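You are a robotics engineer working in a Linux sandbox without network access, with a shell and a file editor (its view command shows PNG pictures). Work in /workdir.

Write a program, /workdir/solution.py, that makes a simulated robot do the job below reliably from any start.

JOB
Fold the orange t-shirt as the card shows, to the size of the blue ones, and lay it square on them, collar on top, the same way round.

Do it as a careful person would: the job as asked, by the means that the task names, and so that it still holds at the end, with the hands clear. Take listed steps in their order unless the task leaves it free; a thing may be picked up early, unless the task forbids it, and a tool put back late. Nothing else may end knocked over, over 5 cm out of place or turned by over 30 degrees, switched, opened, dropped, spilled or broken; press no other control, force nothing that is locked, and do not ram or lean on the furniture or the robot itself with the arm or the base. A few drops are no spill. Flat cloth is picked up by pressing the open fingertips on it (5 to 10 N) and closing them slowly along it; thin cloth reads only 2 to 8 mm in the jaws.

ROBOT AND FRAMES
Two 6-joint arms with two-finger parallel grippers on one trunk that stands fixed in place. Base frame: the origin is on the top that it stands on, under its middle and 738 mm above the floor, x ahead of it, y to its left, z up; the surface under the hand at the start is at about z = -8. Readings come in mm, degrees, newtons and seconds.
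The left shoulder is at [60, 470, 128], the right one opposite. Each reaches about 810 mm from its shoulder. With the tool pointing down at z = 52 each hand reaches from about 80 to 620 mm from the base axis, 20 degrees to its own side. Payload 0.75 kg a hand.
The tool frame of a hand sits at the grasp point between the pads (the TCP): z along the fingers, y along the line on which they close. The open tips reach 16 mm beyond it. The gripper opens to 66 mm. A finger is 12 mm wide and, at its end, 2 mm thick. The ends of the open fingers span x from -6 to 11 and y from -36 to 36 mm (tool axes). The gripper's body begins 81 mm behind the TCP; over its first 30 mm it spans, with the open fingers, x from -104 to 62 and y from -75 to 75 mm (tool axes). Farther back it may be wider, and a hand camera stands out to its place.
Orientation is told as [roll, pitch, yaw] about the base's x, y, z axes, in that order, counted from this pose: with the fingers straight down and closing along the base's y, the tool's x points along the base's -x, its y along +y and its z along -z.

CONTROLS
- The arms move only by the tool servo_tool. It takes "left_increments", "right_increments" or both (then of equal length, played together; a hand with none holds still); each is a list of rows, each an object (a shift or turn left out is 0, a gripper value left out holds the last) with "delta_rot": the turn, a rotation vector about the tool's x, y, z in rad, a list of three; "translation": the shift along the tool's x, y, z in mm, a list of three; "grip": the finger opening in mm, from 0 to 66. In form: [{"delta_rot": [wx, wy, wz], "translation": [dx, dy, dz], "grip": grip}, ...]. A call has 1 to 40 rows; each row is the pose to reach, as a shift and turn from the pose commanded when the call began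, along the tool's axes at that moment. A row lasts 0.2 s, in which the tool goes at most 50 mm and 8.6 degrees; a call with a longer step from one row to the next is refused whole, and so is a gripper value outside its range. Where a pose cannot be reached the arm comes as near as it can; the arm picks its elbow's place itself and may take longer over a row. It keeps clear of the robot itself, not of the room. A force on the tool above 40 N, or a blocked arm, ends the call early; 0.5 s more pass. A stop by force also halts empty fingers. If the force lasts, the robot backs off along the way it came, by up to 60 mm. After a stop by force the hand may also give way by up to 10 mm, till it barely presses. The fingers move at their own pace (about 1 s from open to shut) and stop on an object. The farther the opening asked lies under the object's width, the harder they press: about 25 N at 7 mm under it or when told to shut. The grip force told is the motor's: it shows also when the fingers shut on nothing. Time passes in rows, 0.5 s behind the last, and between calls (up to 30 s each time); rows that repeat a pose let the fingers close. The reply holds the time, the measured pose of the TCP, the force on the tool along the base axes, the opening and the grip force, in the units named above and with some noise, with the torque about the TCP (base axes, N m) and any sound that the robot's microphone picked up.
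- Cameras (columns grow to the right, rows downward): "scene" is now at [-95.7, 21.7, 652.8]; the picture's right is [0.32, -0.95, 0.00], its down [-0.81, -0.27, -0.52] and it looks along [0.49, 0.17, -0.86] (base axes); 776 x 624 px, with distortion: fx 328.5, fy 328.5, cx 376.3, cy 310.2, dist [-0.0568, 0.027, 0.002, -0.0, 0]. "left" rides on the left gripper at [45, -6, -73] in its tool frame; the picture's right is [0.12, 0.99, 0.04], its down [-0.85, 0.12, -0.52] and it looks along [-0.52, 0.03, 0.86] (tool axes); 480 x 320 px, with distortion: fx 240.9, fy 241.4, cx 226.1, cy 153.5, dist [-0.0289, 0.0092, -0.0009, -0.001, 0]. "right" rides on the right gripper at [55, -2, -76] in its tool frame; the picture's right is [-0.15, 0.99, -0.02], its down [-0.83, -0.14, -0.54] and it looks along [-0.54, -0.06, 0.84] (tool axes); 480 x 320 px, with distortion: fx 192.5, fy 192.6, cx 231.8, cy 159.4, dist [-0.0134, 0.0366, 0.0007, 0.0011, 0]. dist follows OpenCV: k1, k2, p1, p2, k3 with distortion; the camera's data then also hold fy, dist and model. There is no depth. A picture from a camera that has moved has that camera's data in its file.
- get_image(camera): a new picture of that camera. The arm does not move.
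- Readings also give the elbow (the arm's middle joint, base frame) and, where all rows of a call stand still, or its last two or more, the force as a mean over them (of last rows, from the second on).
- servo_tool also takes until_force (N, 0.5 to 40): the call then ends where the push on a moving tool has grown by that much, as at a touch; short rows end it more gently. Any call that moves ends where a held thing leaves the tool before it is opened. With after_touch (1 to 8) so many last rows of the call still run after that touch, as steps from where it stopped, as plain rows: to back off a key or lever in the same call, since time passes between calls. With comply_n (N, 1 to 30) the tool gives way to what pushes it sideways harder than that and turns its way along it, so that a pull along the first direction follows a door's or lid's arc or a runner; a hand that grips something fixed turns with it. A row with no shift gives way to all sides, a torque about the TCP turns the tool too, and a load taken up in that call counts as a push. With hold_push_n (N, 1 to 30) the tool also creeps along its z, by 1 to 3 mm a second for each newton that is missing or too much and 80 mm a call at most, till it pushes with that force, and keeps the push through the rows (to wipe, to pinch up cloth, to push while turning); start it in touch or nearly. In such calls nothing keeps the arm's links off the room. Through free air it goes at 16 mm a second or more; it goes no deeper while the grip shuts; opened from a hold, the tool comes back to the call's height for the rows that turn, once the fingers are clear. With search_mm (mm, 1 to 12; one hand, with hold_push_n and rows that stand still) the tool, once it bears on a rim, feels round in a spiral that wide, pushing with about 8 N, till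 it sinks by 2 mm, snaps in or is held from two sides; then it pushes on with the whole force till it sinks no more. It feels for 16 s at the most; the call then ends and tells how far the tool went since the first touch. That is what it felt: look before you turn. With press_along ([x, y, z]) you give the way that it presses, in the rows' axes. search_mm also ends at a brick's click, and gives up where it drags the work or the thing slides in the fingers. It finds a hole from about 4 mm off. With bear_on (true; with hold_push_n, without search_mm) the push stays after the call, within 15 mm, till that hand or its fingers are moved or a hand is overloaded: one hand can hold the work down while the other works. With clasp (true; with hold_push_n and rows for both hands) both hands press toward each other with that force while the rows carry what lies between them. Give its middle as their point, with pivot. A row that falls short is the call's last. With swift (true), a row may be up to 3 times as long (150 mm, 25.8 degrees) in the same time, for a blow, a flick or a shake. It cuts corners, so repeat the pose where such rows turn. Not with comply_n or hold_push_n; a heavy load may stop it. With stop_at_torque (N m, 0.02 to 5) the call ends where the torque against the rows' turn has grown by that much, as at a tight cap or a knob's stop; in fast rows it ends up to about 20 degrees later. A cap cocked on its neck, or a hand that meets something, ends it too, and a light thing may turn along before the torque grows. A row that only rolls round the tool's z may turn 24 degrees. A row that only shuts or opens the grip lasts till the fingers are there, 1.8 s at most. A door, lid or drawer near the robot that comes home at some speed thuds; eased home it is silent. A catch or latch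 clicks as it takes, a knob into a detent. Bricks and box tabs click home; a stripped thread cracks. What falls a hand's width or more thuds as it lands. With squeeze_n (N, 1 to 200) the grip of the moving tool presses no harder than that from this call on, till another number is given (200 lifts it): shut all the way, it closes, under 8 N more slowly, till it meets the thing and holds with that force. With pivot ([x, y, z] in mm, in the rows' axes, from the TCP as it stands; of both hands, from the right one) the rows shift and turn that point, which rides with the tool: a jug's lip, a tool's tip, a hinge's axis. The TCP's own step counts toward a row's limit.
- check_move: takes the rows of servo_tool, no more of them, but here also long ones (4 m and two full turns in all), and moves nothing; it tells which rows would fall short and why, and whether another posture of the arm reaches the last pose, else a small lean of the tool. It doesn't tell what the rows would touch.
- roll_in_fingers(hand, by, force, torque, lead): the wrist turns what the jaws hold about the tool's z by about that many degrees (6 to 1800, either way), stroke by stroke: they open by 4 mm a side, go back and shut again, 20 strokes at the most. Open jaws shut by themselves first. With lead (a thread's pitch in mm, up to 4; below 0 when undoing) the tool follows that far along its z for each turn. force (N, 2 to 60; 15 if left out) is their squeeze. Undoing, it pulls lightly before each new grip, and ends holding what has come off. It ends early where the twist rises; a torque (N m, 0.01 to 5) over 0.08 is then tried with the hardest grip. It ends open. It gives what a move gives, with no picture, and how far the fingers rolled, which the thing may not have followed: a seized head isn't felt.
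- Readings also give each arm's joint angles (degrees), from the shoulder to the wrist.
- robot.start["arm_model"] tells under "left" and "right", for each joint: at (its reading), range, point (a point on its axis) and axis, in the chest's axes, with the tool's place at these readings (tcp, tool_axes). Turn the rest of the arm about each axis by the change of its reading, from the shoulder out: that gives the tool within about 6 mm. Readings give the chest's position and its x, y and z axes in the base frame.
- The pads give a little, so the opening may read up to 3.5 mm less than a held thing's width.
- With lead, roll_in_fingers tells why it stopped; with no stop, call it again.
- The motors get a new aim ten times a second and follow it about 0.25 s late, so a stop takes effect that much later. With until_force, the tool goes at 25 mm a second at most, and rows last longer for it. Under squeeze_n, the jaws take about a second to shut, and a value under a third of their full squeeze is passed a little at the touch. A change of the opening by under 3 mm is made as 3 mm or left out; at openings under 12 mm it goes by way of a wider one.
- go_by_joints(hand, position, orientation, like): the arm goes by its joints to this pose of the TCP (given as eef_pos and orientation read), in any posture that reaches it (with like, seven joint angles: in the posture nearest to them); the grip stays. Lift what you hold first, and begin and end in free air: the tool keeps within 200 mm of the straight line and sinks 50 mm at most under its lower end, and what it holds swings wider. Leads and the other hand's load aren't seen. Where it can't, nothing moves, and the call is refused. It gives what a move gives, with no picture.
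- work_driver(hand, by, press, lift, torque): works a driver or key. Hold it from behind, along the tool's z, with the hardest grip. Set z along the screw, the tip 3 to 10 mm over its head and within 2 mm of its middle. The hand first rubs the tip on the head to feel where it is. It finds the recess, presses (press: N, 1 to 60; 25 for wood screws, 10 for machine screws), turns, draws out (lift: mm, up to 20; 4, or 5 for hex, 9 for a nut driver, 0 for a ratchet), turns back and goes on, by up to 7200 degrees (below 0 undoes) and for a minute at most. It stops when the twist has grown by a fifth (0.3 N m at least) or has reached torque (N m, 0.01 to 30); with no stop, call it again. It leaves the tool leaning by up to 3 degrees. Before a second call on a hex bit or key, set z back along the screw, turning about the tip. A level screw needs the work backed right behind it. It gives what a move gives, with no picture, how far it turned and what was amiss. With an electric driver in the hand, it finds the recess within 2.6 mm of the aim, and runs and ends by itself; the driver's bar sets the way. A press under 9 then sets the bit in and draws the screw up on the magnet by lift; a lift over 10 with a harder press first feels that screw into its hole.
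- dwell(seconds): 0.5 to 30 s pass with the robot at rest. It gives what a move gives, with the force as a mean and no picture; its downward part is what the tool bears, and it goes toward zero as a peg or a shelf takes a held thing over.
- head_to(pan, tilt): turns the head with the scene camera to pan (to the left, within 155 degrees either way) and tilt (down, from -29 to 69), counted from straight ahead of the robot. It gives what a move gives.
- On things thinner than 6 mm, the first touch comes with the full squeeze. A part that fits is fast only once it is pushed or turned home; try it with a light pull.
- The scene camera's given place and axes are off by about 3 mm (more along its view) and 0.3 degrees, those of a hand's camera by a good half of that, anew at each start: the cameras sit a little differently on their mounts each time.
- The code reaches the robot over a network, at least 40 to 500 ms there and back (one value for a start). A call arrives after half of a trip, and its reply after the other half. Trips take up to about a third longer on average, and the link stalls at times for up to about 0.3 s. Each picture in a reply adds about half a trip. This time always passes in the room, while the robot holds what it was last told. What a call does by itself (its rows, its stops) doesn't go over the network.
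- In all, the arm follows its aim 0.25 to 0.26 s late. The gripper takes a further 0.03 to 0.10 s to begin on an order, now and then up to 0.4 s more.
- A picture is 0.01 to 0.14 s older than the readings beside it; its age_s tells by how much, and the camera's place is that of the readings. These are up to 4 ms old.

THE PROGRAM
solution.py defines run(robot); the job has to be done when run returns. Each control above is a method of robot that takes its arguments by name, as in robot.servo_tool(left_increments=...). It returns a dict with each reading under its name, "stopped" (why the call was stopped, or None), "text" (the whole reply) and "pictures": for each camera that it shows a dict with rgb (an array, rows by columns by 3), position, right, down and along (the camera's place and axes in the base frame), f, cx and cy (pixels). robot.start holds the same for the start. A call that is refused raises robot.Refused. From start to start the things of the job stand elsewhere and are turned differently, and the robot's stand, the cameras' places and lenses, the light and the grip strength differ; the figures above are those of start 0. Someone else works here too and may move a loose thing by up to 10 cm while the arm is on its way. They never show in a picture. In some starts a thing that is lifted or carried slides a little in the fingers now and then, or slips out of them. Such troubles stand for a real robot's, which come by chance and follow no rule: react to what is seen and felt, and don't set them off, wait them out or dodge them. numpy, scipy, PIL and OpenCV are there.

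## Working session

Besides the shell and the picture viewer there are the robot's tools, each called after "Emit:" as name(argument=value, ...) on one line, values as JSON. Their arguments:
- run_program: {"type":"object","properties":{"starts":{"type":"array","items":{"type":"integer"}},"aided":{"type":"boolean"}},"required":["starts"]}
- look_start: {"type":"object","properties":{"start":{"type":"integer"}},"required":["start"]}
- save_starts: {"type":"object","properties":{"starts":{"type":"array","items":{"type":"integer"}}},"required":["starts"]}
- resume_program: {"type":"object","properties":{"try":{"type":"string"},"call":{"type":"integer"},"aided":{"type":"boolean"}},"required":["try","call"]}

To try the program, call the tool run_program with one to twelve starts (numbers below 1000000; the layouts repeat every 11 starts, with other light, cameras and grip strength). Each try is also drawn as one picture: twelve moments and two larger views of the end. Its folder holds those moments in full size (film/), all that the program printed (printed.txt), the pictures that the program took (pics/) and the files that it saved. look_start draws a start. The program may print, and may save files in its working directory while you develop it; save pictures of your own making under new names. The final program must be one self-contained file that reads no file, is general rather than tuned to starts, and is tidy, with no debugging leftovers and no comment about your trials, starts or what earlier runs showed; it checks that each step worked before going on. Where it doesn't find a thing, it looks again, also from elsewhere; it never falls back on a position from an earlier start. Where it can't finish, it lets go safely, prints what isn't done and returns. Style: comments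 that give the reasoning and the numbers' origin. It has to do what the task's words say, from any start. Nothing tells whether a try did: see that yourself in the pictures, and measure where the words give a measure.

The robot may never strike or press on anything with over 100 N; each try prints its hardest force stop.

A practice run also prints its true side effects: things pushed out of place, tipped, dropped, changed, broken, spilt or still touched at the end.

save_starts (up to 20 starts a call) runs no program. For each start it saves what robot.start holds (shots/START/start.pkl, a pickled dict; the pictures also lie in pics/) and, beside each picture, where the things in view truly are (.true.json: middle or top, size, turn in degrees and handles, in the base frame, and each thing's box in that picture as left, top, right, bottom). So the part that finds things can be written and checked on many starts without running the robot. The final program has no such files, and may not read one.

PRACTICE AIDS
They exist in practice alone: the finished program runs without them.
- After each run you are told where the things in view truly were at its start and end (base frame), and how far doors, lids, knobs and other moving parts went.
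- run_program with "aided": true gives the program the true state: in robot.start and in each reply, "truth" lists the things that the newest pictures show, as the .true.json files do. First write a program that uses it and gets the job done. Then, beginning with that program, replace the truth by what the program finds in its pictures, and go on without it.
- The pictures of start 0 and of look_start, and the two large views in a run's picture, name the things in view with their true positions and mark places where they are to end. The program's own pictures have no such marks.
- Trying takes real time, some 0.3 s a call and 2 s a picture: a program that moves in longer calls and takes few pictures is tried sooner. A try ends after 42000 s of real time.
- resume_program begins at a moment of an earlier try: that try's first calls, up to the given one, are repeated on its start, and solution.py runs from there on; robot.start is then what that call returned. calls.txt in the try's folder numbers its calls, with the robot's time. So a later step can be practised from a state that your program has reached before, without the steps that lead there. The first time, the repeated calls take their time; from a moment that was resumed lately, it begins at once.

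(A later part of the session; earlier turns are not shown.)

```bash
cd /workdir && cat src/30_vision.py
```

```text
# ---------------------------------------------------------------------------
# Seeing.  Pictures are redrawn as maps of a level plane, 1 mm a pixel, with x
# upward and y to the left.
# ---------------------------------------------------------------------------

MAP_X, MAP_Y = 660, 620        # the far and the left border of a map
MAP_SHAPE = (720, 1240)
PILE_HEIGHT = 40.0             # two folded shirts
COLLAR_POINTS = 14.0           # so far they stand out of a folded shirt, of the blue ones too
# Half the outline of the open shirt as the scene camera shows it, as (u, v) from the middle of the hem:
# corner of the hem, armpit, the sleeve's two corners, shoulder, point and middle of the collar.
HALF_PATTERN = np.array([(0, 153), (250, 150), (247, 192), (335, 235), (392, 135), (428, 51), (419, 0)], float)


def project(picture, points):
    """The pixels at which a camera sees points of the base frame."""
    rays = np.asarray(points, float) - picture["position"]
    depth = np.maximum(rays @ picture["along"], 1.0)
    x, y = rays @ picture["right"] / depth, rays @ picture["down"] / depth
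    k1, k2, p1, p2, k3 = picture["dist"]
    r2 = x * x + y * y
    radial = 1 + r2 * (k1 + r2 * (k2 + r2 * k3))
    return np.stack([picture["cx"] + picture["f"] * (x * radial + 2 * p1 * x * y + p2 * (r2 + 2 * x * x)),
                     picture["cy"] + picture["fy"] * (y * radial + 2 * p2 * x * y + p1 * (r2 + 2 * y * y))], -1)


def plane_view(picture, corner, shape, z):
    """What a picture shows of the plane at height z, from its far left corner on; black outside the picture."""
    rows, columns = np.indices(shape)
    pixels = project(picture, np.stack([corner[0] - rows, corner[1] - columns, np.full(shape, z)], -1))
    pixels = pixels.astype(np.float32)
    rgb = cv2.remap(picture["rgb"].astype(np.float32), pixels[..., 0], pixels[..., 1], cv2.INTER_LINEAR)
    return cv2.GaussianBlur(rgb, (0, 0), 1)


def table_colour(rgb, share):
    """The colour of the brightest share of a view: the white table's, in this camera and light."""
    sample = rgb[::5, ::5].reshape(-1, 3).astype(np.float32)
    light = sample.sum(1)
    return np.maximum(np.median(sample[light >= np.quantile(light, 1 - share)], 0), 1)


def level_map(picture, z):
    """The scene camera's map of the plane at height z, with the colours scaled so that the table is (1, 1, 1)."""
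    rgb = plane_view(picture, (MAP_X, MAP_Y), MAP_SHAPE, z)
    return rgb / table_colour(rgb[MAP_X - 520:MAP_X - 60, MAP_Y - 360:MAP_Y + 360], 0.4)


def places(mask):
    """Base-frame x and y of a mask's pixels."""
    return np.column_stack([MAP_X - rows, MAP_Y - columns]).astype(float)


def value_at(image, points):
    points = np.asarray(points, float)
    rows = np.clip(np.round(MAP_X - points[..., 0]).astype(int), 0, MAP_SHAPE[0] - 1)
    columns = np.clip(np.round(MAP_Y - points[..., 1]).astype(int), 0, MAP_SHAPE[1] - 1)
    return image[rows, columns]


def disc(radius):
    return cv2.getStructuringElement(cv2.MORPH_ELLIPSE, (2 * radius + 1, 2 * radius + 1))


def largest(mask):
    """The largest patch of a mask, with its holes filled."""
    mask = cv2.morphologyEx(mask.astype(np.uint8), cv2.MORPH_OPEN, disc(2))
    count, labels, stats, _ = cv2.connectedComponentsWithStats(mask)
    if count < 2:
        return np.zeros(mask.shape, bool)
    return ndimage.binary_fill_holes(labels == 1 + stats[1:, cv2.CC_STAT_AREA].argmax())


def outline(mask):
    """Points 10 mm apart round a patch, and the heading of the outward normal at each."""
    contour = max(cv2.findContours(mask.astype(np.uint8), cv2.RETR_EXTERNAL, cv2.CHAIN_APPROX_NONE)[0], key=len)
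    points = ndimage.gaussian_filter1d([MAP_X, MAP_Y] - contour[:, 0, ::-1].astype(float), 4, axis=0, mode="wrap")
    steps = np.roll(points, -1, 0) - points
    run = np.cumsum(np.linalg.norm(steps, axis=1))
    picks = np.searchsorted(run, np.arange(0, run[-1], 10))
    return points[picks], heading(steps[picks].T) - 90


def is_orange(colours):
    # The cloth's blue is about a quarter of its red; the table's, also in the cloth's warm shadow, over 3/4.
    red, green, blue = np.moveaxis(colours, -1, 0)
    return (blue < 0.58 * red) & (green < 0.84 * red) & (red > 0.13)


def is_blue(colours):
    red, green, blue = np.moveaxis(colours, -1, 0)
    return (red < 0.75 * blue) & (green < 0.92 * blue) & (blue > 0.24)


class Shirt:
    """What one picture shows of the orange shirt, taken to lie at height z."""

    def __init__(self, picture, z):
        self.picture, self.z = picture, z
        self.colours = level_map(picture, z)
        self.orange = is_orange(self.colours)
        self.mask = largest(self.orange)
        self.points = places(self.mask)
        self.area = len(self.points)
        self.distance = cv2.distanceTransform((~self.mask).astype(np.uint8), cv2.DIST_L2, 5)

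    def pointing(self, tip):
        """The direction in which the cloth ends at this point of its border."""
        return unit(tip - self.points[dist(self.points, tip) < 45].mean(0))

    def farthest(self, direction, near=None, radius=50):
        """The cloth's outermost point in a direction, if wanted among those that are near a place."""
        away = np.zeros(self.area) if near is None else dist(self.points, near)
        points = self.points[away < away.min() + radius]
        reach = points @ unit(direction)
        return points[reach > reach.max() - 2].mean(0)

    def white_print(self):
        """The points of the white print on the front, about 5000 mm2 in all, that are in view.
        It is measured against the cloth round it, since both may hang in the shade."""
        red, green, blue = np.moveaxis(self.colours, -1, 0)
        cloth = np.median(self.colours[self.mask][::7], 0)
        return places(largest(self.mask & (blue > 2.2 * cloth[2]) & (green > 1.1 * cloth[1]) & (blue > 0.5 * red)))


def hand_camera_shift(picture, shirt, point, z):
    """By how much a hand's own camera sees the cloth round a point shifted against the scene camera's map;
    None if the two disagree.  The hand's camera shares the errors of its arm's readings, so they drop out."""
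    half, search = 45, 24
    view = plane_view(picture, point + half, (2 * half + 1,) * 2, z) / table_colour(picture["rgb"], 0.1)
    cloth = is_orange(view)
    table = ~cloth & (view.mean(2) > 0.4)    # the black fingers count as neither
    weights = (cloth.astype(np.float32) - table) * np.exp(-((np.indices(cloth.shape) - half) ** 2).sum(0) / 1200)
    steps = np.moveaxis(half + search - np.indices((2 * (half + search) + 1,) * 2), 0, -1)
    mapped = 2 * value_at(shirt.orange, point + steps).astype(np.float32) - 1
    agreement = cv2.matchTemplate(mapped, weights.astype(np.float32), cv2.TM_CCORR) / max(abs(weights).sum(), 1)
    shifts = np.moveaxis(np.indices(agreement.shape) - search, 0, -1)
    # Along a straight edge all shifts fit alike; the smallest is taken.
    best = np.unravel_index(np.argmax(agreement - (shifts**2).sum(2) / 6000), agreement.shape)
    return shifts[best].astype(float) if agreement[best] > 0.7 else None


def border(stations, values, low, high):
    """The greatest value in each 4 mm wide strip of stations between low and high."""
    count = max(1, int((high - low) // 4))
    inside = (stations >= low) & (stations < low + 4 * count - 1e-6)
    tops = np.full(count, values.min())
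    np.maximum.at(tops, ((stations[inside] - low) // 4).astype(int), values[inside])
    return tops


class Oblong(Frame):
    """The rectangle that a folded shirt's edges follow; the origin is the middle of the edge opposite the collar."""

    def __init__(self, points, along, by_sides=True):
        super().__init__(points.mean(0), along)
        for _ in range(3):
            u, v = self.local(points)
            left, right = (border(u, side * v, 0.65 * u.min(), 0.65 * u.max()) for side in (1, -1))
            bottom, top = (np.median(border(v, side * u, 0.7 * v.min(), 0.7 * v.max())) for side in (-1, 1))
            slope = np.polyfit(4 * np.arange(len(left)), (left - right) / 2, 1)[0] if by_sides else 0
            super().__init__(self.place((top - bottom) / 2, np.median(left - right) / 2),
                             self.along + slope * self.across)
        self.points, self.middle = points, self.origin
        self.resize(top + bottom, np.median(left + right))

    def resize(self, length, width):
        self.length, self.width = length, width
        self.origin = self.middle - length / 2 * self.along


def squared(mask, angle):
    """The oblong of a nearly square patch, turned as all four of its edges are, within 45 degrees of an angle."""
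    mean = np.angle(np.exp(4j * np.radians(outline(mask)[1] - angle)).sum(), deg=True) / 4
    return Oblong(places(mask), toward(angle + mean), by_sides=False)


def pile_patch(picture, table, stacked):
    """What the pile covers of the map, bare or with the orange shirt on it.  The rounded edges of the top blue
    shirt are widest about 26 mm above the table; under the orange one, mostly the lower blue one shows."""
    if not stacked:
        return largest(is_blue(level_map(picture, table + 26)))
    both = is_blue(level_map(picture, table + 20)) | is_orange(level_map(picture, table + PILE_HEIGHT + 14))
    return largest(cv2.morphologyEx(both.astype(np.uint8), cv2.MORPH_CLOSE, disc(12)))


def find_pile(picture, table):
    """The top blue shirt, or None."""
    mask = pile_patch(picture, table, False)
    points = places(mask)
    if len(points) < 25000:    # it covers about 37000 mm2
        return None
    box = cv2.boxPoints(cv2.minAreaRect(points.astype(np.float32)))
    along = unit(max(box[1] - box[0], box[2] - box[1], key=np.linalg.norm))
    # The collar is the only narrow dark band on it.
    light = cv2.GaussianBlur(level_map(picture, table + 26).sum(2), (0, 0), 2)
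    shade = cv2.morphologyEx(light, cv2.MORPH_BLACKHAT, disc(14))
    shade[ndimage.distance_transform_edt(mask) < 14] = 0
    collar = places(shade >= np.sort(shade[mask])[-1000]).mean(0)
    return Oblong(points, along * np.sign((collar - points.mean(0)) @ along))


def find_stack(picture, table, angle):
    """The pile with the orange shirt on it, whose heading is about angle, or None."""
    mask = pile_patch(picture, table, True)
    return squared(mask, angle) if mask.sum() > 25000 else None


def collar(u, v):
    """The middle (u, v) of the collar's edge.  Its two points, 104 mm apart, stand out from the line of the
    shoulders.  So may a pleat, hence the pull to the middle."""
    top = np.maximum(border(v, u, -120, 120), u.max() - 60)
    peaks = np.minimum(np.subtract(*(ndimage.gaussian_filter1d(top, blur, mode="nearest") for blur in (1, 4))), 2.5)
    offsets = np.arange(-34, 35, 4)
    return np.median(top[22:38]), offsets[np.argmax(peaks[8:26] + peaks[34:52] - (offsets / 14) ** 2)]


class Spread(Frame):
    """The shirt lying open, hem toward the robot; the origin is the middle of the hem."""

    def __init__(self, shirt):
        body = Oblong(shirt.points[shirt.points[:, 0] < shirt.points[:, 0].min() + 240], [1, 0])
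        self.width = body.width
        self.length, neck = collar(*body.local(shirt.points))
        super().__init__(body.origin, body.place(self.length, neck) - body.origin)
        v = self.local(shirt.points)[1]
        self.sleeve = min(v.max(), -v.min())    # how far the shorter sleeve reaches from the middle
        marks = [(8, 0), (8, 75), (10, 143), (80, 150), (160, 150), (240, 150), (320, 150), (380, 135), (405, 85)]
        self.missing = value_at(shirt.distance, [self.place(u, side * v) for u, v in marks for side in (1, -1)]).max()


def pattern_scores():
    """How well an outline point with its normal speaks for a pose of the pattern, over a 4 mm, 5 degree grid.
    Cloth that lies folded or rumpled may fall short of the pattern, but it cannot reach beyond it."""
    inside = np.zeros((260, 260), np.uint8)
    corners = np.vstack([HALF_PATTERN, HALF_PATTERN[-2::-1] * [1, -1]]) - [216, 0]
    cv2.fillPoly(inside, [np.round(corners[:, ::-1] / 4 + 130).astype(np.int32)], 1)
    beyond = 4 * (ndimage.distance_transform_edt(1 - inside) - np.maximum(ndimage.distance_transform_edt(inside) - 1, 0))
    normals = heading(np.gradient(ndimage.gaussian_filter(beyond, 1.5)))
    aligned = np.exp(-(wrap(normals[..., None] - 5 * np.arange(72)) / 22) ** 2)
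    near = np.exp(-(beyond / np.where(beyond < 0, 16, 9)) ** 2)
    penalty = np.clip((beyond - 6) / 12, 0, 4)
    penalty[138:176, 64:197] *= 0.2    # the sleeves may lie drawn out further
    return (near[..., None] * aligned - penalty[..., None]).astype(np.float32)


# Two corners of the cloth, the left one first as seen from outside their edge, and how far they miss the pattern's.
Corners = namedtuple("Corners", "left right miss")


class Pattern(Frame):
    """The pose of the open shirt's outline that best fits the cloth, also where a part of it is folded over."""
    scores = pattern_scores()

    def __init__(self, shirt):
        (points, normals), middle = outline(shirt.mask), shirt.points.mean(0)
        shifts = np.array(list(itertools.product(range(-24, 25, 2), repeat=2)))
        fits = []
        for angle in range(0, 360, 5):
            cells = np.round(np.column_stack(Frame(middle, toward(angle)).local(points)) / 4).astype(int)
            cells = np.clip(cells + 130 + shifts[:, None], 0, 259)
            sums = self.scores[cells[..., 0], cells[..., 1], np.round((normals - angle) / 5).astype(int) % 72].sum(1)
            fits.append((sums.max(), angle, shifts[sums.argmax()]))
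        self.score, angle, shift = max(fits)
        super().__init__(Frame(middle, toward(angle)).place(*(-4 * shift - [216, 0])), toward(angle))
        self.hem = self.corners(shirt, HALF_PATTERN[0], (-1, 1), 40)
        self.shoulders = self.corners(shirt, HALF_PATTERN[4], (1, 0.45), 18)
        white = shirt.white_print()    # it shows elsewhere than on the chest where a flap of a face-down shirt is turned up
        self.face_up = len(white) > 300 and dist(white.mean(0), self.place(270, 0)) < 70

    def corners(self, shirt, point, out, radius):
        """The cloth's outermost points near a point of the pattern and near its mirror image."""
        aims = {side: self.place(point[0], side * point[1]) for side in (-out[0], out[0])}
        found = [shirt.farthest(out[0] * self.along + side * out[1] * self.across, aim, radius) for side, aim in aims.items()]
        return Corners(*found, value_at(shirt.distance, list(aims.values())).max())
```

```bash
cd /workdir && cat src/40_handling.py src/45_pushing.py
```

```text
# ---------------------------------------------------------------------------
# Handling cloth: the moves that all steps of the job are made of.
# ---------------------------------------------------------------------------

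TRAVEL_Z = 115.0    # fingertips at this height pass over the heap and the pile
HEAD_TILT = 54      # so the scene camera shows the whole table
FRICTION = 4.0      # N that a sinking hand reads in free air

# Where the fingertips meet on the cloth and how they get there.  In a scoop the inner finger pins
# the cloth down at that point, and the outer one comes along the table in the direction of closing.
Grip = namedtuple("Grip", "point closing opening scoop")


def corner_grip(shirt, tip, depth=14, opening=44):
    """The fingers straddle a corner and pleat up all its layers.  The less cloth
    stands out beyond the grip, the less can stay folded over when it is laid down."""
    out = shirt.pointing(tip)
    return Grip(tip - depth * out, left_of(out), opening, False)


def edge_grip(edge, inward, depth):
    """The fingers take an edge by its two faces, which leaves no pleat in it."""
    return Grip(edge + depth * inward, inward, min(depth + 16, 66), True)


def opened(aim, grip):
    """The aim from which the open fingers close on a grip.  In a scoop they are tilted by 7 degrees,
    so that the outer finger is on the table when the inner one is on a few layers of cloth."""
    line = left_of(toward(aim[3]))
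    inward = grip.scoop * line * np.sign(line @ grip.closing)
    return changed(aim, by=at(-inward * grip.opening / 2, 0), lean=aim[4:6] + 7 * inward, grip=grip.opening)


def postures(hand, grip, z):
    """Ways to take a grip, as (cost, aim, balls), the best first.  Only a lean about the closing line keeps
    the fingertips level; beyond 32 degrees the hand's camera or motor comes too near the table."""
    arm, found = heading(outward(hand, grip.point)), []
    # A corner can be pleated up from any direction; a scoop has to cross its edge.
    slack = 45 if grip.scoop else 90
    for off, flip, lean in itertools.product(range(-slack, slack + 1, 15), (90, -90), range(-32, 33, 8)):
        yaw = arm + wrap(heading(grip.closing) + off + flip - arm)
        aim = np.array([*grip.point, z, yaw, *(lean * toward(yaw)), 0.0])
        # At the end of its reach the hand has to make do with half of a scoop's tilt.
        tests = (changed((aim + opened(aim, grip)) / 2, by=[0, 0, -5]), changed(aim, by=[0, 0, 15]), aim)
        if abs(yaw - arm) < 125 and all(elbow(hand, test) is not None for test in tests):
            body = balls(hand, aim)
            if mast_gap(body) > MARGIN:
                found.append((abs(off) + 0.6 * abs(lean) + 0.1 * abs(yaw - arm), aim, body))
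    return sorted(found, key=lambda way: way[0])


def best_postures(ways):
    """Of each hand's postures, the aims of the cheapest pair in which the hands clear each other, or None."""
    for left, right in sorted(itertools.product(*ways), key=lambda pair: pair[0][0] + pair[1][0])[:4000]:
        if gap(left[2], right[2]) > MARGIN:
            return {"left": left[1], "right": right[1]}
    return None


def lowest_corner(aim):
    """How far a corner of the tilted fingertips lies below the point between them; the pads give a little."""
    x, y, _ = tool_axes(aim)[2]
    return 0.8 * max(6 * x, -11 * x) + aim[6] / 2 * max(abs(y) - np.sin(np.radians(5)), 0)


def parked(hand):
    """An aim beside the work, out of the scene camera's way."""
    return np.array([300.0, 440.0 * SIDE[hand], 230.0, 0.0, 0.0, 0.0, 50.0])


def clear_of_mast(hand, aim):
    """The aim, leant so far that the hand's body stays off the trunk."""
    for extra in range(0, 45, 2):
        leant = within_reach(hand, changed(aim, lean=aim[4:6] - extra * unit(aim[:2])))
        if leant is not None and mast_gap(balls(hand, leant)) > MARGIN:
            return leant
    raise Trouble(f"the {hand} hand cannot get to {np.round(aim[:3])}")


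def apart(aims):
    """The aims, with two hands leant away from each other as far as their bodies need."""
    if len(aims) == 1:
        return aims
    for extra in range(0, 60, 4):
        leant = {hand: clear_of_mast(hand, changed(aim, lean=aim[4:6] + extra * unit(aims[OTHER[hand]][:2] - aim[:2])))
                 for hand, aim in aims.items()}
        if gap(*(balls(hand, aim) for hand, aim in leant.items())) > MARGIN:
            return leant
    raise Trouble("the hands would be in each other's way")


def facing(hand, point, z, inward, opening, lean=29):
    """The aim of one of two hands that work close together: the fingers close across the line between
    the hands and point inward along it, which keeps the hands' bodies apart."""
    yaw = wrap(heading(inward) + 90 * SIDE[hand]) - 90 * SIDE[hand]
    return np.array([*point, z, yaw, *(lean * inward), opening])


class Handling:
    def __init__(self, robot):
        self.robot = robot
        self.arms = Arms(robot)
        self.table = 0.0    # height of the table
        self.floor = {hand: 0.0 for hand in HANDS}    # the same, as each arm reads it
        self.pile = None    # the blue shirts, as last seen

    def picture(self, camera="scene"):
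        return self.robot.get_image(camera=camera)["pictures"][camera]

    def search(self, find, name):
        """What a function finds in a new picture; if it finds nothing, the head looks again from other angles."""
        found = find(self.picture())
        for pan in (35, -35, 0):
            if found is None:
                self.robot.head_to(pan=pan, tilt=HEAD_TILT)
                found = find(self.picture())
                self.robot.head_to(pan=0, tilt=HEAD_TILT)
        if found is None:
            raise Trouble(f"{name} is not in view")
        return found

    def look(self, height=4):
        """The shirt as it lies now, its border taken to be this far above the table."""
        def find(picture):
            shirt = Shirt(picture, self.table + height)
            return shirt if shirt.area > 8000 else None    # even as a heap it covers over 15000 mm2

        return self.search(find, "the orange shirt")

    def travel(self, aims):
        """Takes empty hands up and through free air; by the joints where a straight way would twist an arm too far."""
        arms = self.arms
        rise = {hand: changed(arms.aim[hand], z=TRAVEL_Z) for hand in aims if arms.aim[hand][2] < TRAVEL_Z - 30}
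        smooth = {hand: aim for hand, aim in aims.items() if arms.can_follow(hand, [rise.get(hand, arms.aim[hand]), aim])}
        if rise or smooth:
            arms.go(rise, smooth)
        for hand, aim in aims.items():
            if hand in arms.unsure or hand not in smooth:
                arms.jump(hand, clear_of_mast(hand, aim))

    def park(self, hands=HANDS):
        self.travel({hand: parked(hand) for hand in hands})

    def recover(self):
        """Sets down what the hands hold and parks them."""
        arms = self.arms
        try:
            high = [hand for hand in HANDS if arms.aim[hand][6] == 0 and arms.opening(hand) >= 1 and arms.aim[hand][2] > 100]
            if high:
                self.park([hand for hand in HANDS if hand not in high])
                arms.go(apart({hand: self.carried(hand, at(arms.aim[hand], 80)) for hand in high}))
            self.let_go([hand for hand in HANDS if dist(arms.aim[hand][:3], parked(hand)[:3]) > 40])
            self.park()
        except (Trouble, self.robot.Refused):
            # Backing off along the fingers needs no knowledge of the pose.
            rows = [{"translation": [0, 0, -back], "grip": 40} for back in (2, 4, 30, 60)]
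            self.robot.servo_tool(left_increments=rows, right_increments=rows)
            for hand in HANDS:
                arms.aim[hand][6] = 40
                arms.jump(hand, parked(hand))

    def attempt(self, step, *arguments, tries=3):
        """Does a step that begins with a new look; if it goes wrong, lets go and does it again."""
        for tries_left in reversed(range(tries)):
            try:
                return step(*arguments)
            except (Trouble, self.robot.Refused) as trouble:
                log('TROUBLE', step.__name__, trouble)  #DEV
                self.recover()
                if not tries_left:
                    raise Trouble(str(trouble)) from trouble

    def hover(self, aims, above=32):
        """Brings the hands over their aims.  Returns the aims, shifted against what the soft joints miss."""
        arms = self.arms
        arms.go(apart({hand: clear_of_mast(hand, changed(aim, z=max(TRAVEL_Z, aim[2] + 70))) for hand, aim in aims.items()}),
                {hand: clear_of_mast(hand, changed(aim, by=[0, 0, above])) for hand, aim in aims.items()})
        misses = {hand: aim[:2] - arms.measured(hand)[:2] for hand, aim in aims.items()}
        if max(np.linalg.norm(miss) for miss in misses.values()) > 25:
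            arms.unsure.update(aims)
            raise Trouble("a hand did not get to its place")
        return {hand: changed(aim, by=at(0.7 * misses[hand], 0)) for hand, aim in aims.items()}

    def press(self, aims, force):
        """Sets hovering hands down at about these aims, till they press with this force.
        Returns by how much each aim was raised for that."""
        arms = self.arms

        def leg(above, step):
            return {**{hand: changed(aim, by=[0, 0, raised[hand] + above]) for hand, aim in aims.items()}, "step": step}

        raised = {hand: arms.aim[hand][2] - arms.measured(hand)[2] - force * give(hand, aim) for hand, aim in aims.items()}
        approach = [leg(7.5, 25)]
        for _ in range(5):
            try:
                arms.go(*approach, leg(0, 4))
            except Overload as stop:
                log('TROUBLE press', stop.hand)  #DEV
                raised[stop.hand] = raised.get(stop.hand, 0) + 4
            else:
                lacking = {hand: force + FRICTION - arms.reply[hand + "_ft_force"][2] for hand in aims}
                for hand, aim in aims.items():    # cloth and pads yield by a further 0.15 mm a newton
                    raised[hand] -= lacking[hand] * give(hand, aim) + 0.15 * max(lacking[hand], 0)
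                log('press', *[np.array([give(h, aims[h]), lacking[h], raised[h]]) for h in aims])  #DEV
                if max(lacking.values()) < 5:
                    break
            approach = []
        return raised

    def correction(self, hand, shirt, point):
        """From a point of the scene camera's map to where a hovering hand's own camera sees it."""
        shift = hand_camera_shift(self.picture(hand), shirt, point, shirt.z - self.table + self.floor[hand])
        self.robot.note(shift, point)  #DEV
        if shift is None:
            raise Trouble("the shirt is not where it was seen")
        return shift

    def check_unmoved(self, shirt):
        """The hands may hide a part of the shirt, but nothing of it may show beside where it was."""
        if value_at(shirt.distance, self.look(shirt.z - self.table).points).max() > 12:
            raise Trouble("the shirt is not where it was seen")

    def stances(self, grips):
        """The best aims for these grips, or None; a hand without a grip stays where it is."""
        if any(grip.point[0] < 80 or dist(self.pile.points, grip.point).min() < 35 for grip in grips.values()):
            return None
        return best_postures([postures(hand, grips[hand], self.floor[hand]) if hand in grips
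                              else [(0, None, balls(hand, within_reach(hand, self.arms.aim[hand])))] for hand in HANDS])

    def pinch(self, shirt, grips, lift=30, aims=None):
        """Pinches up cloth from the table with one hand or both.  Returns the hand cameras' corrections."""
        for g in grips.values(): self.robot.mark(g.point - g.closing * g.opening * (1 if g.scoop else .5), g.point + g.closing * g.opening * (0 if g.scoop else .5))  #DEV
        aims = aims or self.stances(grips)
        if aims is None:
            raise Trouble("the cloth is out of reach there")
        thickness = shirt.z - self.table
        starts = {hand: opened(aims[hand], grip) for hand, grip in grips.items()}
        sweeps = {hand: (aims[hand] - start)[:2] for hand, start in starts.items()}
        starts = self.hover(starts, thickness + 30)
        if thickness < 10:
            shifts = {hand: self.correction(hand, shirt, grip.point - sweeps[hand]) for hand, grip in grips.items()}
        else:
            # A thick edge looks different from each camera, so here only the scene camera checks that nothing has moved.
            shifts = {hand: np.zeros(2) for hand in grips}
            self.check_unmoved(shirt)
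        if np.linalg.norm(self.span()) < 140:    # hands so close lean apart, and their cameras look along the edge at a slant
            shifts = {hand: (shifts[hand] @ grip.closing) * grip.closing for hand, grip in grips.items()}

        def closing(share, height):
            """The aims with the fingers so far shut, at this height above the cloth."""
            legs = {}
            for hand, aim in starts.items():
                aim = changed(aim, grip=(1 - share) * aim[6])
                # Once the outer finger is under a thick edge, the hand rises with it.
                rise = height + raised[hand] + lowest_corner(aim) + 0.2 * (thickness - 4) * max(share - 0.2, 0)
                shift = at(shifts[hand] + share * sweeps[hand], rise)
                legs[hand] = clear_of_mast(hand, changed(aim, by=shift))
            return legs

        raised = {hand: 0.4 * thickness for hand in HANDS}    # what is left of it under a fingertip
        for hand, more in self.press(closing(0, 0), 11).items():
            raised[hand] += more
        for stops_left in (3, 2, 1, 0):
            lifting = [closing(1, 0), closing(1, 1.5), closing(1, 3), {**closing(1, lift), "rows": 2}]
            try:
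                # At their full squeeze the closing fingers jolt the arm into a stop on force.
                self.arms.go(closing(0, 0), closing(0.2, 0), closing(0.5, -0.5), closing(0.8, -0.5), *lifting, squeeze_n=20)
            except Slip:    # also told when a pleat collapses between the fingers
                self.arms.go(*lifting)
            except Overload as stop:
                if not stops_left:
                    raise
                log('TROUBLE eased', stop.hand)  #DEV
                raised[stop.hand] += 2
                continue
            break
        self.check_hold(grips)
        return shifts

    def check_hold(self, hands):
        for hand in hands:
            if self.arms.opening(hand) < 1.0:    # cloth reads 2 mm or more, empty jaws 0
                raise Trouble(f"the {hand} hand holds nothing")

    def let_go(self, hands, away=None, opening=30):
        """Opens, draws the fingers off the cloth and parks."""
        if not hands:
            return
        aims = {hand: self.arms.aim[hand] for hand in hands}
        away = away or {hand: np.zeros(2) for hand in hands}
        self.arms.go(*[{hand: changed(aim, by=at(share * away[hand], rise), grip=opening) for hand, aim in aims.items()}
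                       for share, rise in ((0, 1.5), (0.2, 3), (0.6, 6), (1, 30), (1, 78))])
        self.park(hands)

    def carried(self, hand, point, turn=0.0, lean=0.0):
        """The aim that takes a holding hand to a point, as upright as it can be, turned as far as its wrist allows."""
        arm = heading(outward(hand, point))
        yaw = arm + np.clip(self.arms.aim[hand][3] + turn - arm, -160, 160)
        return clear_of_mast(hand, changed(self.arms.aim[hand], to=point, yaw=yaw, lean=lean))

    def tilted(self, hand, point, lean, turn=0.0, ground=0.0):
        """Like carried, with as much of a lean as keeps the hand's body above the ground."""
        for share in np.linspace(1, 0, 11):
            aim = self.carried(hand, point, turn, share * lean)
            body = balls(hand, aim)[4:]
            if (body[:, 2] - body[:, 3]).min() > self.floor[hand] + ground + 18:
                break
        return aim

    def span(self):
        """From the right hand's aim to the left one's."""
        return self.arms.aim["left"][:2] - self.arms.aim["right"][:2]

    def pair(self, middle, z, width, angle=90.0):
        """Aims for both hands, the left one lying from the right one in the direction angle."""
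        turn = wrap(angle - heading(self.span()))
        return apart({hand: self.carried(hand, at(middle + SIDE[hand] * width / 2 * toward(angle), self.floor[hand] + z),
                                         turn) for hand in HANDS})

    def lift_pair(self, middle, z, angle=90.0):
        """Lifts what both hands hold, then swings them round each other at a constant distance."""
        start = (self.arms.aim["left"][:3] + self.arms.aim["right"][:3]) / 2
        width, first = dist(self.arms.aim["left"][:3], self.arms.aim["right"][:3]), heading(self.span())
        self.arms.go(*[self.pair(start[:2] + share * (middle - start[:2]), start[2] + rise * (z - start[2]),
                                 width, first + share * wrap(angle - first))
                       for share, rise in ((0.15, 0.4), (0.55, 0.8), (1, 1))])
        self.check_hold(HANDS)

    def stretch(self, limit):
        """Draws the hands apart till the cloth holds the soft arms back.  Returns their distance then."""
        arms, lags = self.arms, []
        while True:
            width = np.linalg.norm(self.span())
            reached = dist(arms.measured("left")[:2], arms.measured("right")[:2])
            lags.append(width - reached)
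            # Friction alone leaves the hands up to about 14 mm short.
            if lags[-1] > max(min(lags), 12) + 9 or width >= limit - 1:
                log('stretch', width, reached)  #DEV
                return reached
            step = at(unit(self.span()) * min(20, (limit - width) / 2), 0)
            arms.go({hand: changed(arms.aim[hand], by=SIDE[hand] * step) for hand in HANDS})


# ---------------------------------------------------------------------------
# Sliding the pile.  Only the middle of the table is within reach of both hands,
# and both the folding and the laying need it.  So the pile is slid aside, then
# to the middle, and at last, with the shirt on it, back to where it stood.
# ---------------------------------------------------------------------------

MM_PER_DEGREE = 2.5    # a corner of the pile is 140 mm from its middle
# A thing that slides on a table turns by d / r^2 per mm, where the force passes its middle by d.
GYRATION = 75.0        # that r for the pile: the mean radius of its underside

# A push on the side whose inward normal has the heading face, at a point of the pile, which shifts and turns
# the pile so much; all in the pile's axes, from its middle.
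Push = namedtuple("Push", "face contact shift turn")


def possible_pushes(pile):
    """Pushes in which the pile follows two fingertips without slipping."""
    pushes = []
    for face, slant, lever in itertools.product((0, 90, 180, 270), range(-28, 29, 7), range(-36, 37, 6)):
        depth, half = np.roll([pile.length, pile.width], face // 90) / 2
        aside = -(lever + depth * toward(slant)[1]) / toward(slant)[0]
        for length in range(20, 360, 15):
            turn = np.degrees(lever * length / GYRATION**2)
            if abs(aside) < half - 48 and abs(turn) < 55:    # both fingers stay off the corners
                pushes.append(Push(face, aside * toward(face + 90) - depth * toward(face),
                                   length * toward(face + slant + turn / 2), turn))
    return pushes


def pushed(pile, push, share):
    """The pile's axes, from its middle, after a share of a push."""
    start = Frame(pile.middle, pile.along)
    return Frame(start.place(*(share * push.shift)), toward(heading(pile.along) + share * push.turn))


def still_to_go(frame, goal):
    return np.array([*frame.local(goal.origin), MM_PER_DEGREE * wrap(heading(goal.along) - heading(frame.along))])


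def trespass(points):
    """By how much points come too near the trunk's foot, the arms' base plates or the table's far edge."""
    x, y = points.T
    return max((60 - np.hypot(x, y)).max(), np.minimum(185 - x, abs(y) - 350).max(), x.max() - 530, 0)


class Pushing(Handling):
    home = None        # where the pile has to end, from its middle
    stacked = False    # whether the orange shirt lies on it
    turned = None      # by how much a push has turned it since it was last seen; None if there was no push

    def see_pile(self):
        """Finds the pile anew.  If someone has moved it from its place before the robot did, that is its place now."""
        before = self.pile
        if self.stacked:
            angle = heading(before.along) + (self.turned or 0)
            self.pile = self.search(lambda picture: find_stack(picture, self.table, angle), "the pile")
        else:
            self.pile = self.search(lambda picture: find_pile(picture, self.table), "the pile")
        log('pile', self.pile.middle, heading(self.pile.along), self.pile.width, self.pile.length)  #DEV
        if before is not None:    # its size is best seen before it is touched
            self.pile.resize(before.length, before.width)
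        if before is None or (self.turned is None and dist(before.middle, self.home.origin) < 1):
            self.home = Frame(self.pile.middle, self.pile.along)
        self.turned = None

    def check_pile_unmoved(self, stacked=False):
        """The hands may hide a part of the pile, but nothing of it may show beside where it was."""
        now = places(pile_patch(self.picture(), self.table, stacked))[::10]
        if np.count_nonzero(cKDTree(self.pile.points).query(now)[0] > 15) > 60:
            raise Trouble("the pile is not where it was seen")

    def push_aims(self, push, hand, lean):
        """A hand's aims for a push, from 25 mm short of the pile on; None if its arm cannot follow them."""
        aims, yaw = [], heading(self.pile.along) + push.face
        arm = heading(outward(hand, pushed(self.pile, push, 0.5).place(*push.contact)))
        yaw = arm + wrap(yaw + push.turn / 2 - arm, 180) - push.turn / 2
        # The soft pile yields by 6 mm.  The tips stay below the lowest shirt's middle, or they would ride up on it.
        for share, ahead, height in ((0, -25, 10), (0, 2, 10), (1 / 3, 6, 5), (2 / 3, 6, 5), (1, 6, 5)):
            z = self.floor[hand] + height + 0.2 * lean    # a leaning finger's corner is that much lower
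            frame = pushed(self.pile, push, share)
            normal = toward(heading(frame.along) + push.face)
            aims.append(np.array([*(frame.place(*push.contact) + ahead * normal), z,
                                  yaw + share * push.turn, *(lean * normal), 66.0]))
            if elbow(hand, aims[-1]) is None:
                return None
        return aims if all(mast_gap(balls(hand, aim)) > MARGIN for aim in aims) else None

    def plan_push(self, goal):
        """The push that gets the pile nearest to a goal, or to where one more push would get it there."""
        pile, pushes = self.pile, possible_pushes(self.pile)
        effects = np.array([[*push.shift, MM_PER_DEGREE * push.turn] for push in pushes])
        rests = np.array([still_to_go(pushed(pile, push, 1), goal) for push in pushes])
        costs = (cKDTree(np.vstack([effects, np.zeros(3)])).query(rests)[0] + 0.6 * np.linalg.norm(rests, axis=1)
                 + 0.03 * np.linalg.norm(effects, axis=1))
        rim = [(u * pile.length / 2, v * pile.width / 2) for u, v in itertools.product((-1, 0, 1), repeat=2)]

        def nearness(frame, points):
            return trespass(np.array([frame.place(*point) for point in points]))

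        allowed = 5 + max(nearness(frame, rim) for frame in (Frame(pile.middle, pile.along), goal))
        for push in (pushes[index] for index in np.argsort(costs)[:1500]):
            fingers = [push.contact - 25 * toward(push.face) + side * 35 * toward(push.face + 90) for side in (1, -1)]
            if all(nearness(pushed(pile, push, share), rim + fingers) <= allowed for share in (0, 0.35, 0.7, 1)):
                # The fingers lean forward, so that they touch only the lowest shirt.
                for lean, hand in itertools.product((22, 30, 14), HANDS):
                    aims = self.push_aims(push, hand, lean)
                    if aims:
                        return push, hand, aims
        raise Trouble("no hand can push the pile that way")

    def sweep(self, hand, aims, turn):
        """Takes a hand along aims that move the pile, and makes up on the way for what the soft arm sags and trails."""
        self.travel({hand: changed(aims[0], z=TRAVEL_Z)})
        self.check_pile_unmoved(self.stacked)
        self.turned = turn
        lag = np.array([0, 0, 4.0])
        for index, aim in enumerate(aims):
            self.arms.go({hand: changed(aim, by=lag), "step": 35})
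            lag = np.clip(lag + [0.6, 0.6, 1] * (aim - self.arms.measured(hand))[:3], [-12, -12, -2 if index else 4], [12, 12, 20])
        self.arms.go({hand: changed(self.arms.aim[hand], by=at(-aims[-1][4:6], 15))}, {hand: changed(self.arms.aim[hand], by=at(-aims[-1][4:6], 90))})
        self.park([hand])

    def push_pile(self, goal):
        push, hand, aims = self.plan_push(goal)
        log('push', hand, push.face, push.contact, '->', pushed(self.pile, push, 1).origin, heading(pushed(self.pile, push, 1).along))  #DEV
        self.sweep(hand, aims, push.turn)

    def drag_pile(self, goal):
        """Draws the bare pile along an arc, by two fingertips pressed lightly into its top."""
        pile, hand = self.pile, HANDS[self.side > 0]
        way, turn = goal.origin - pile.middle, wrap(heading(goal.along) - heading(pile.along))
        if abs(turn) > 0.35 * np.linalg.norm(way) + 8:    # twisted on the spot, the shirts would shift on each other
            way, turn = way + [0, -120 * self.side], turn / 2
        start = toward(heading(way) - turn / 2)
        lever = np.clip(GYRATION**2 * np.radians(turn) / max(np.linalg.norm(way), 1), -45, 45)
        spot = 15 * start - lever * left_of(start)
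        arm = heading(outward(hand, pile.middle + way / 2))
        yaw = arm + wrap(heading(way) - arm, 180) - turn / 2
        log('drag', hand, way, turn)  #DEV
        aims = []
        for share in np.linspace(0, 1, 3 + int(np.linalg.norm(way) / 90)):
            chord = share * np.linalg.norm(way) * np.sinc(share * turn / 360) / np.sinc(turn / 360)
            point = (pile.middle + chord * toward(heading(start) + share * turn / 2)
                     + np.linalg.norm(spot) * toward(heading(spot) + share * turn))
            aims.append(clear_of_mast(hand, np.array([*point, self.floor[hand] + 22, yaw + share * turn, 0, 0, 66])))
        self.sweep(hand, aims, turn)

    def slide_pile(self, goal, arrived):
        """Slides the pile toward a goal until a function of the shift and turn still to go says that it has arrived."""
        for _ in range(9):
            self.see_pile()
            if arrived(goal.origin - self.pile.middle, wrap(heading(goal.along) - heading(self.pile.along))):
                return
            with suppress(Trouble):
                self.attempt(self.push_pile if self.stacked else self.drag_pile, goal, tries=1)
        raise Trouble("the pile does not get to where it is slid")
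```

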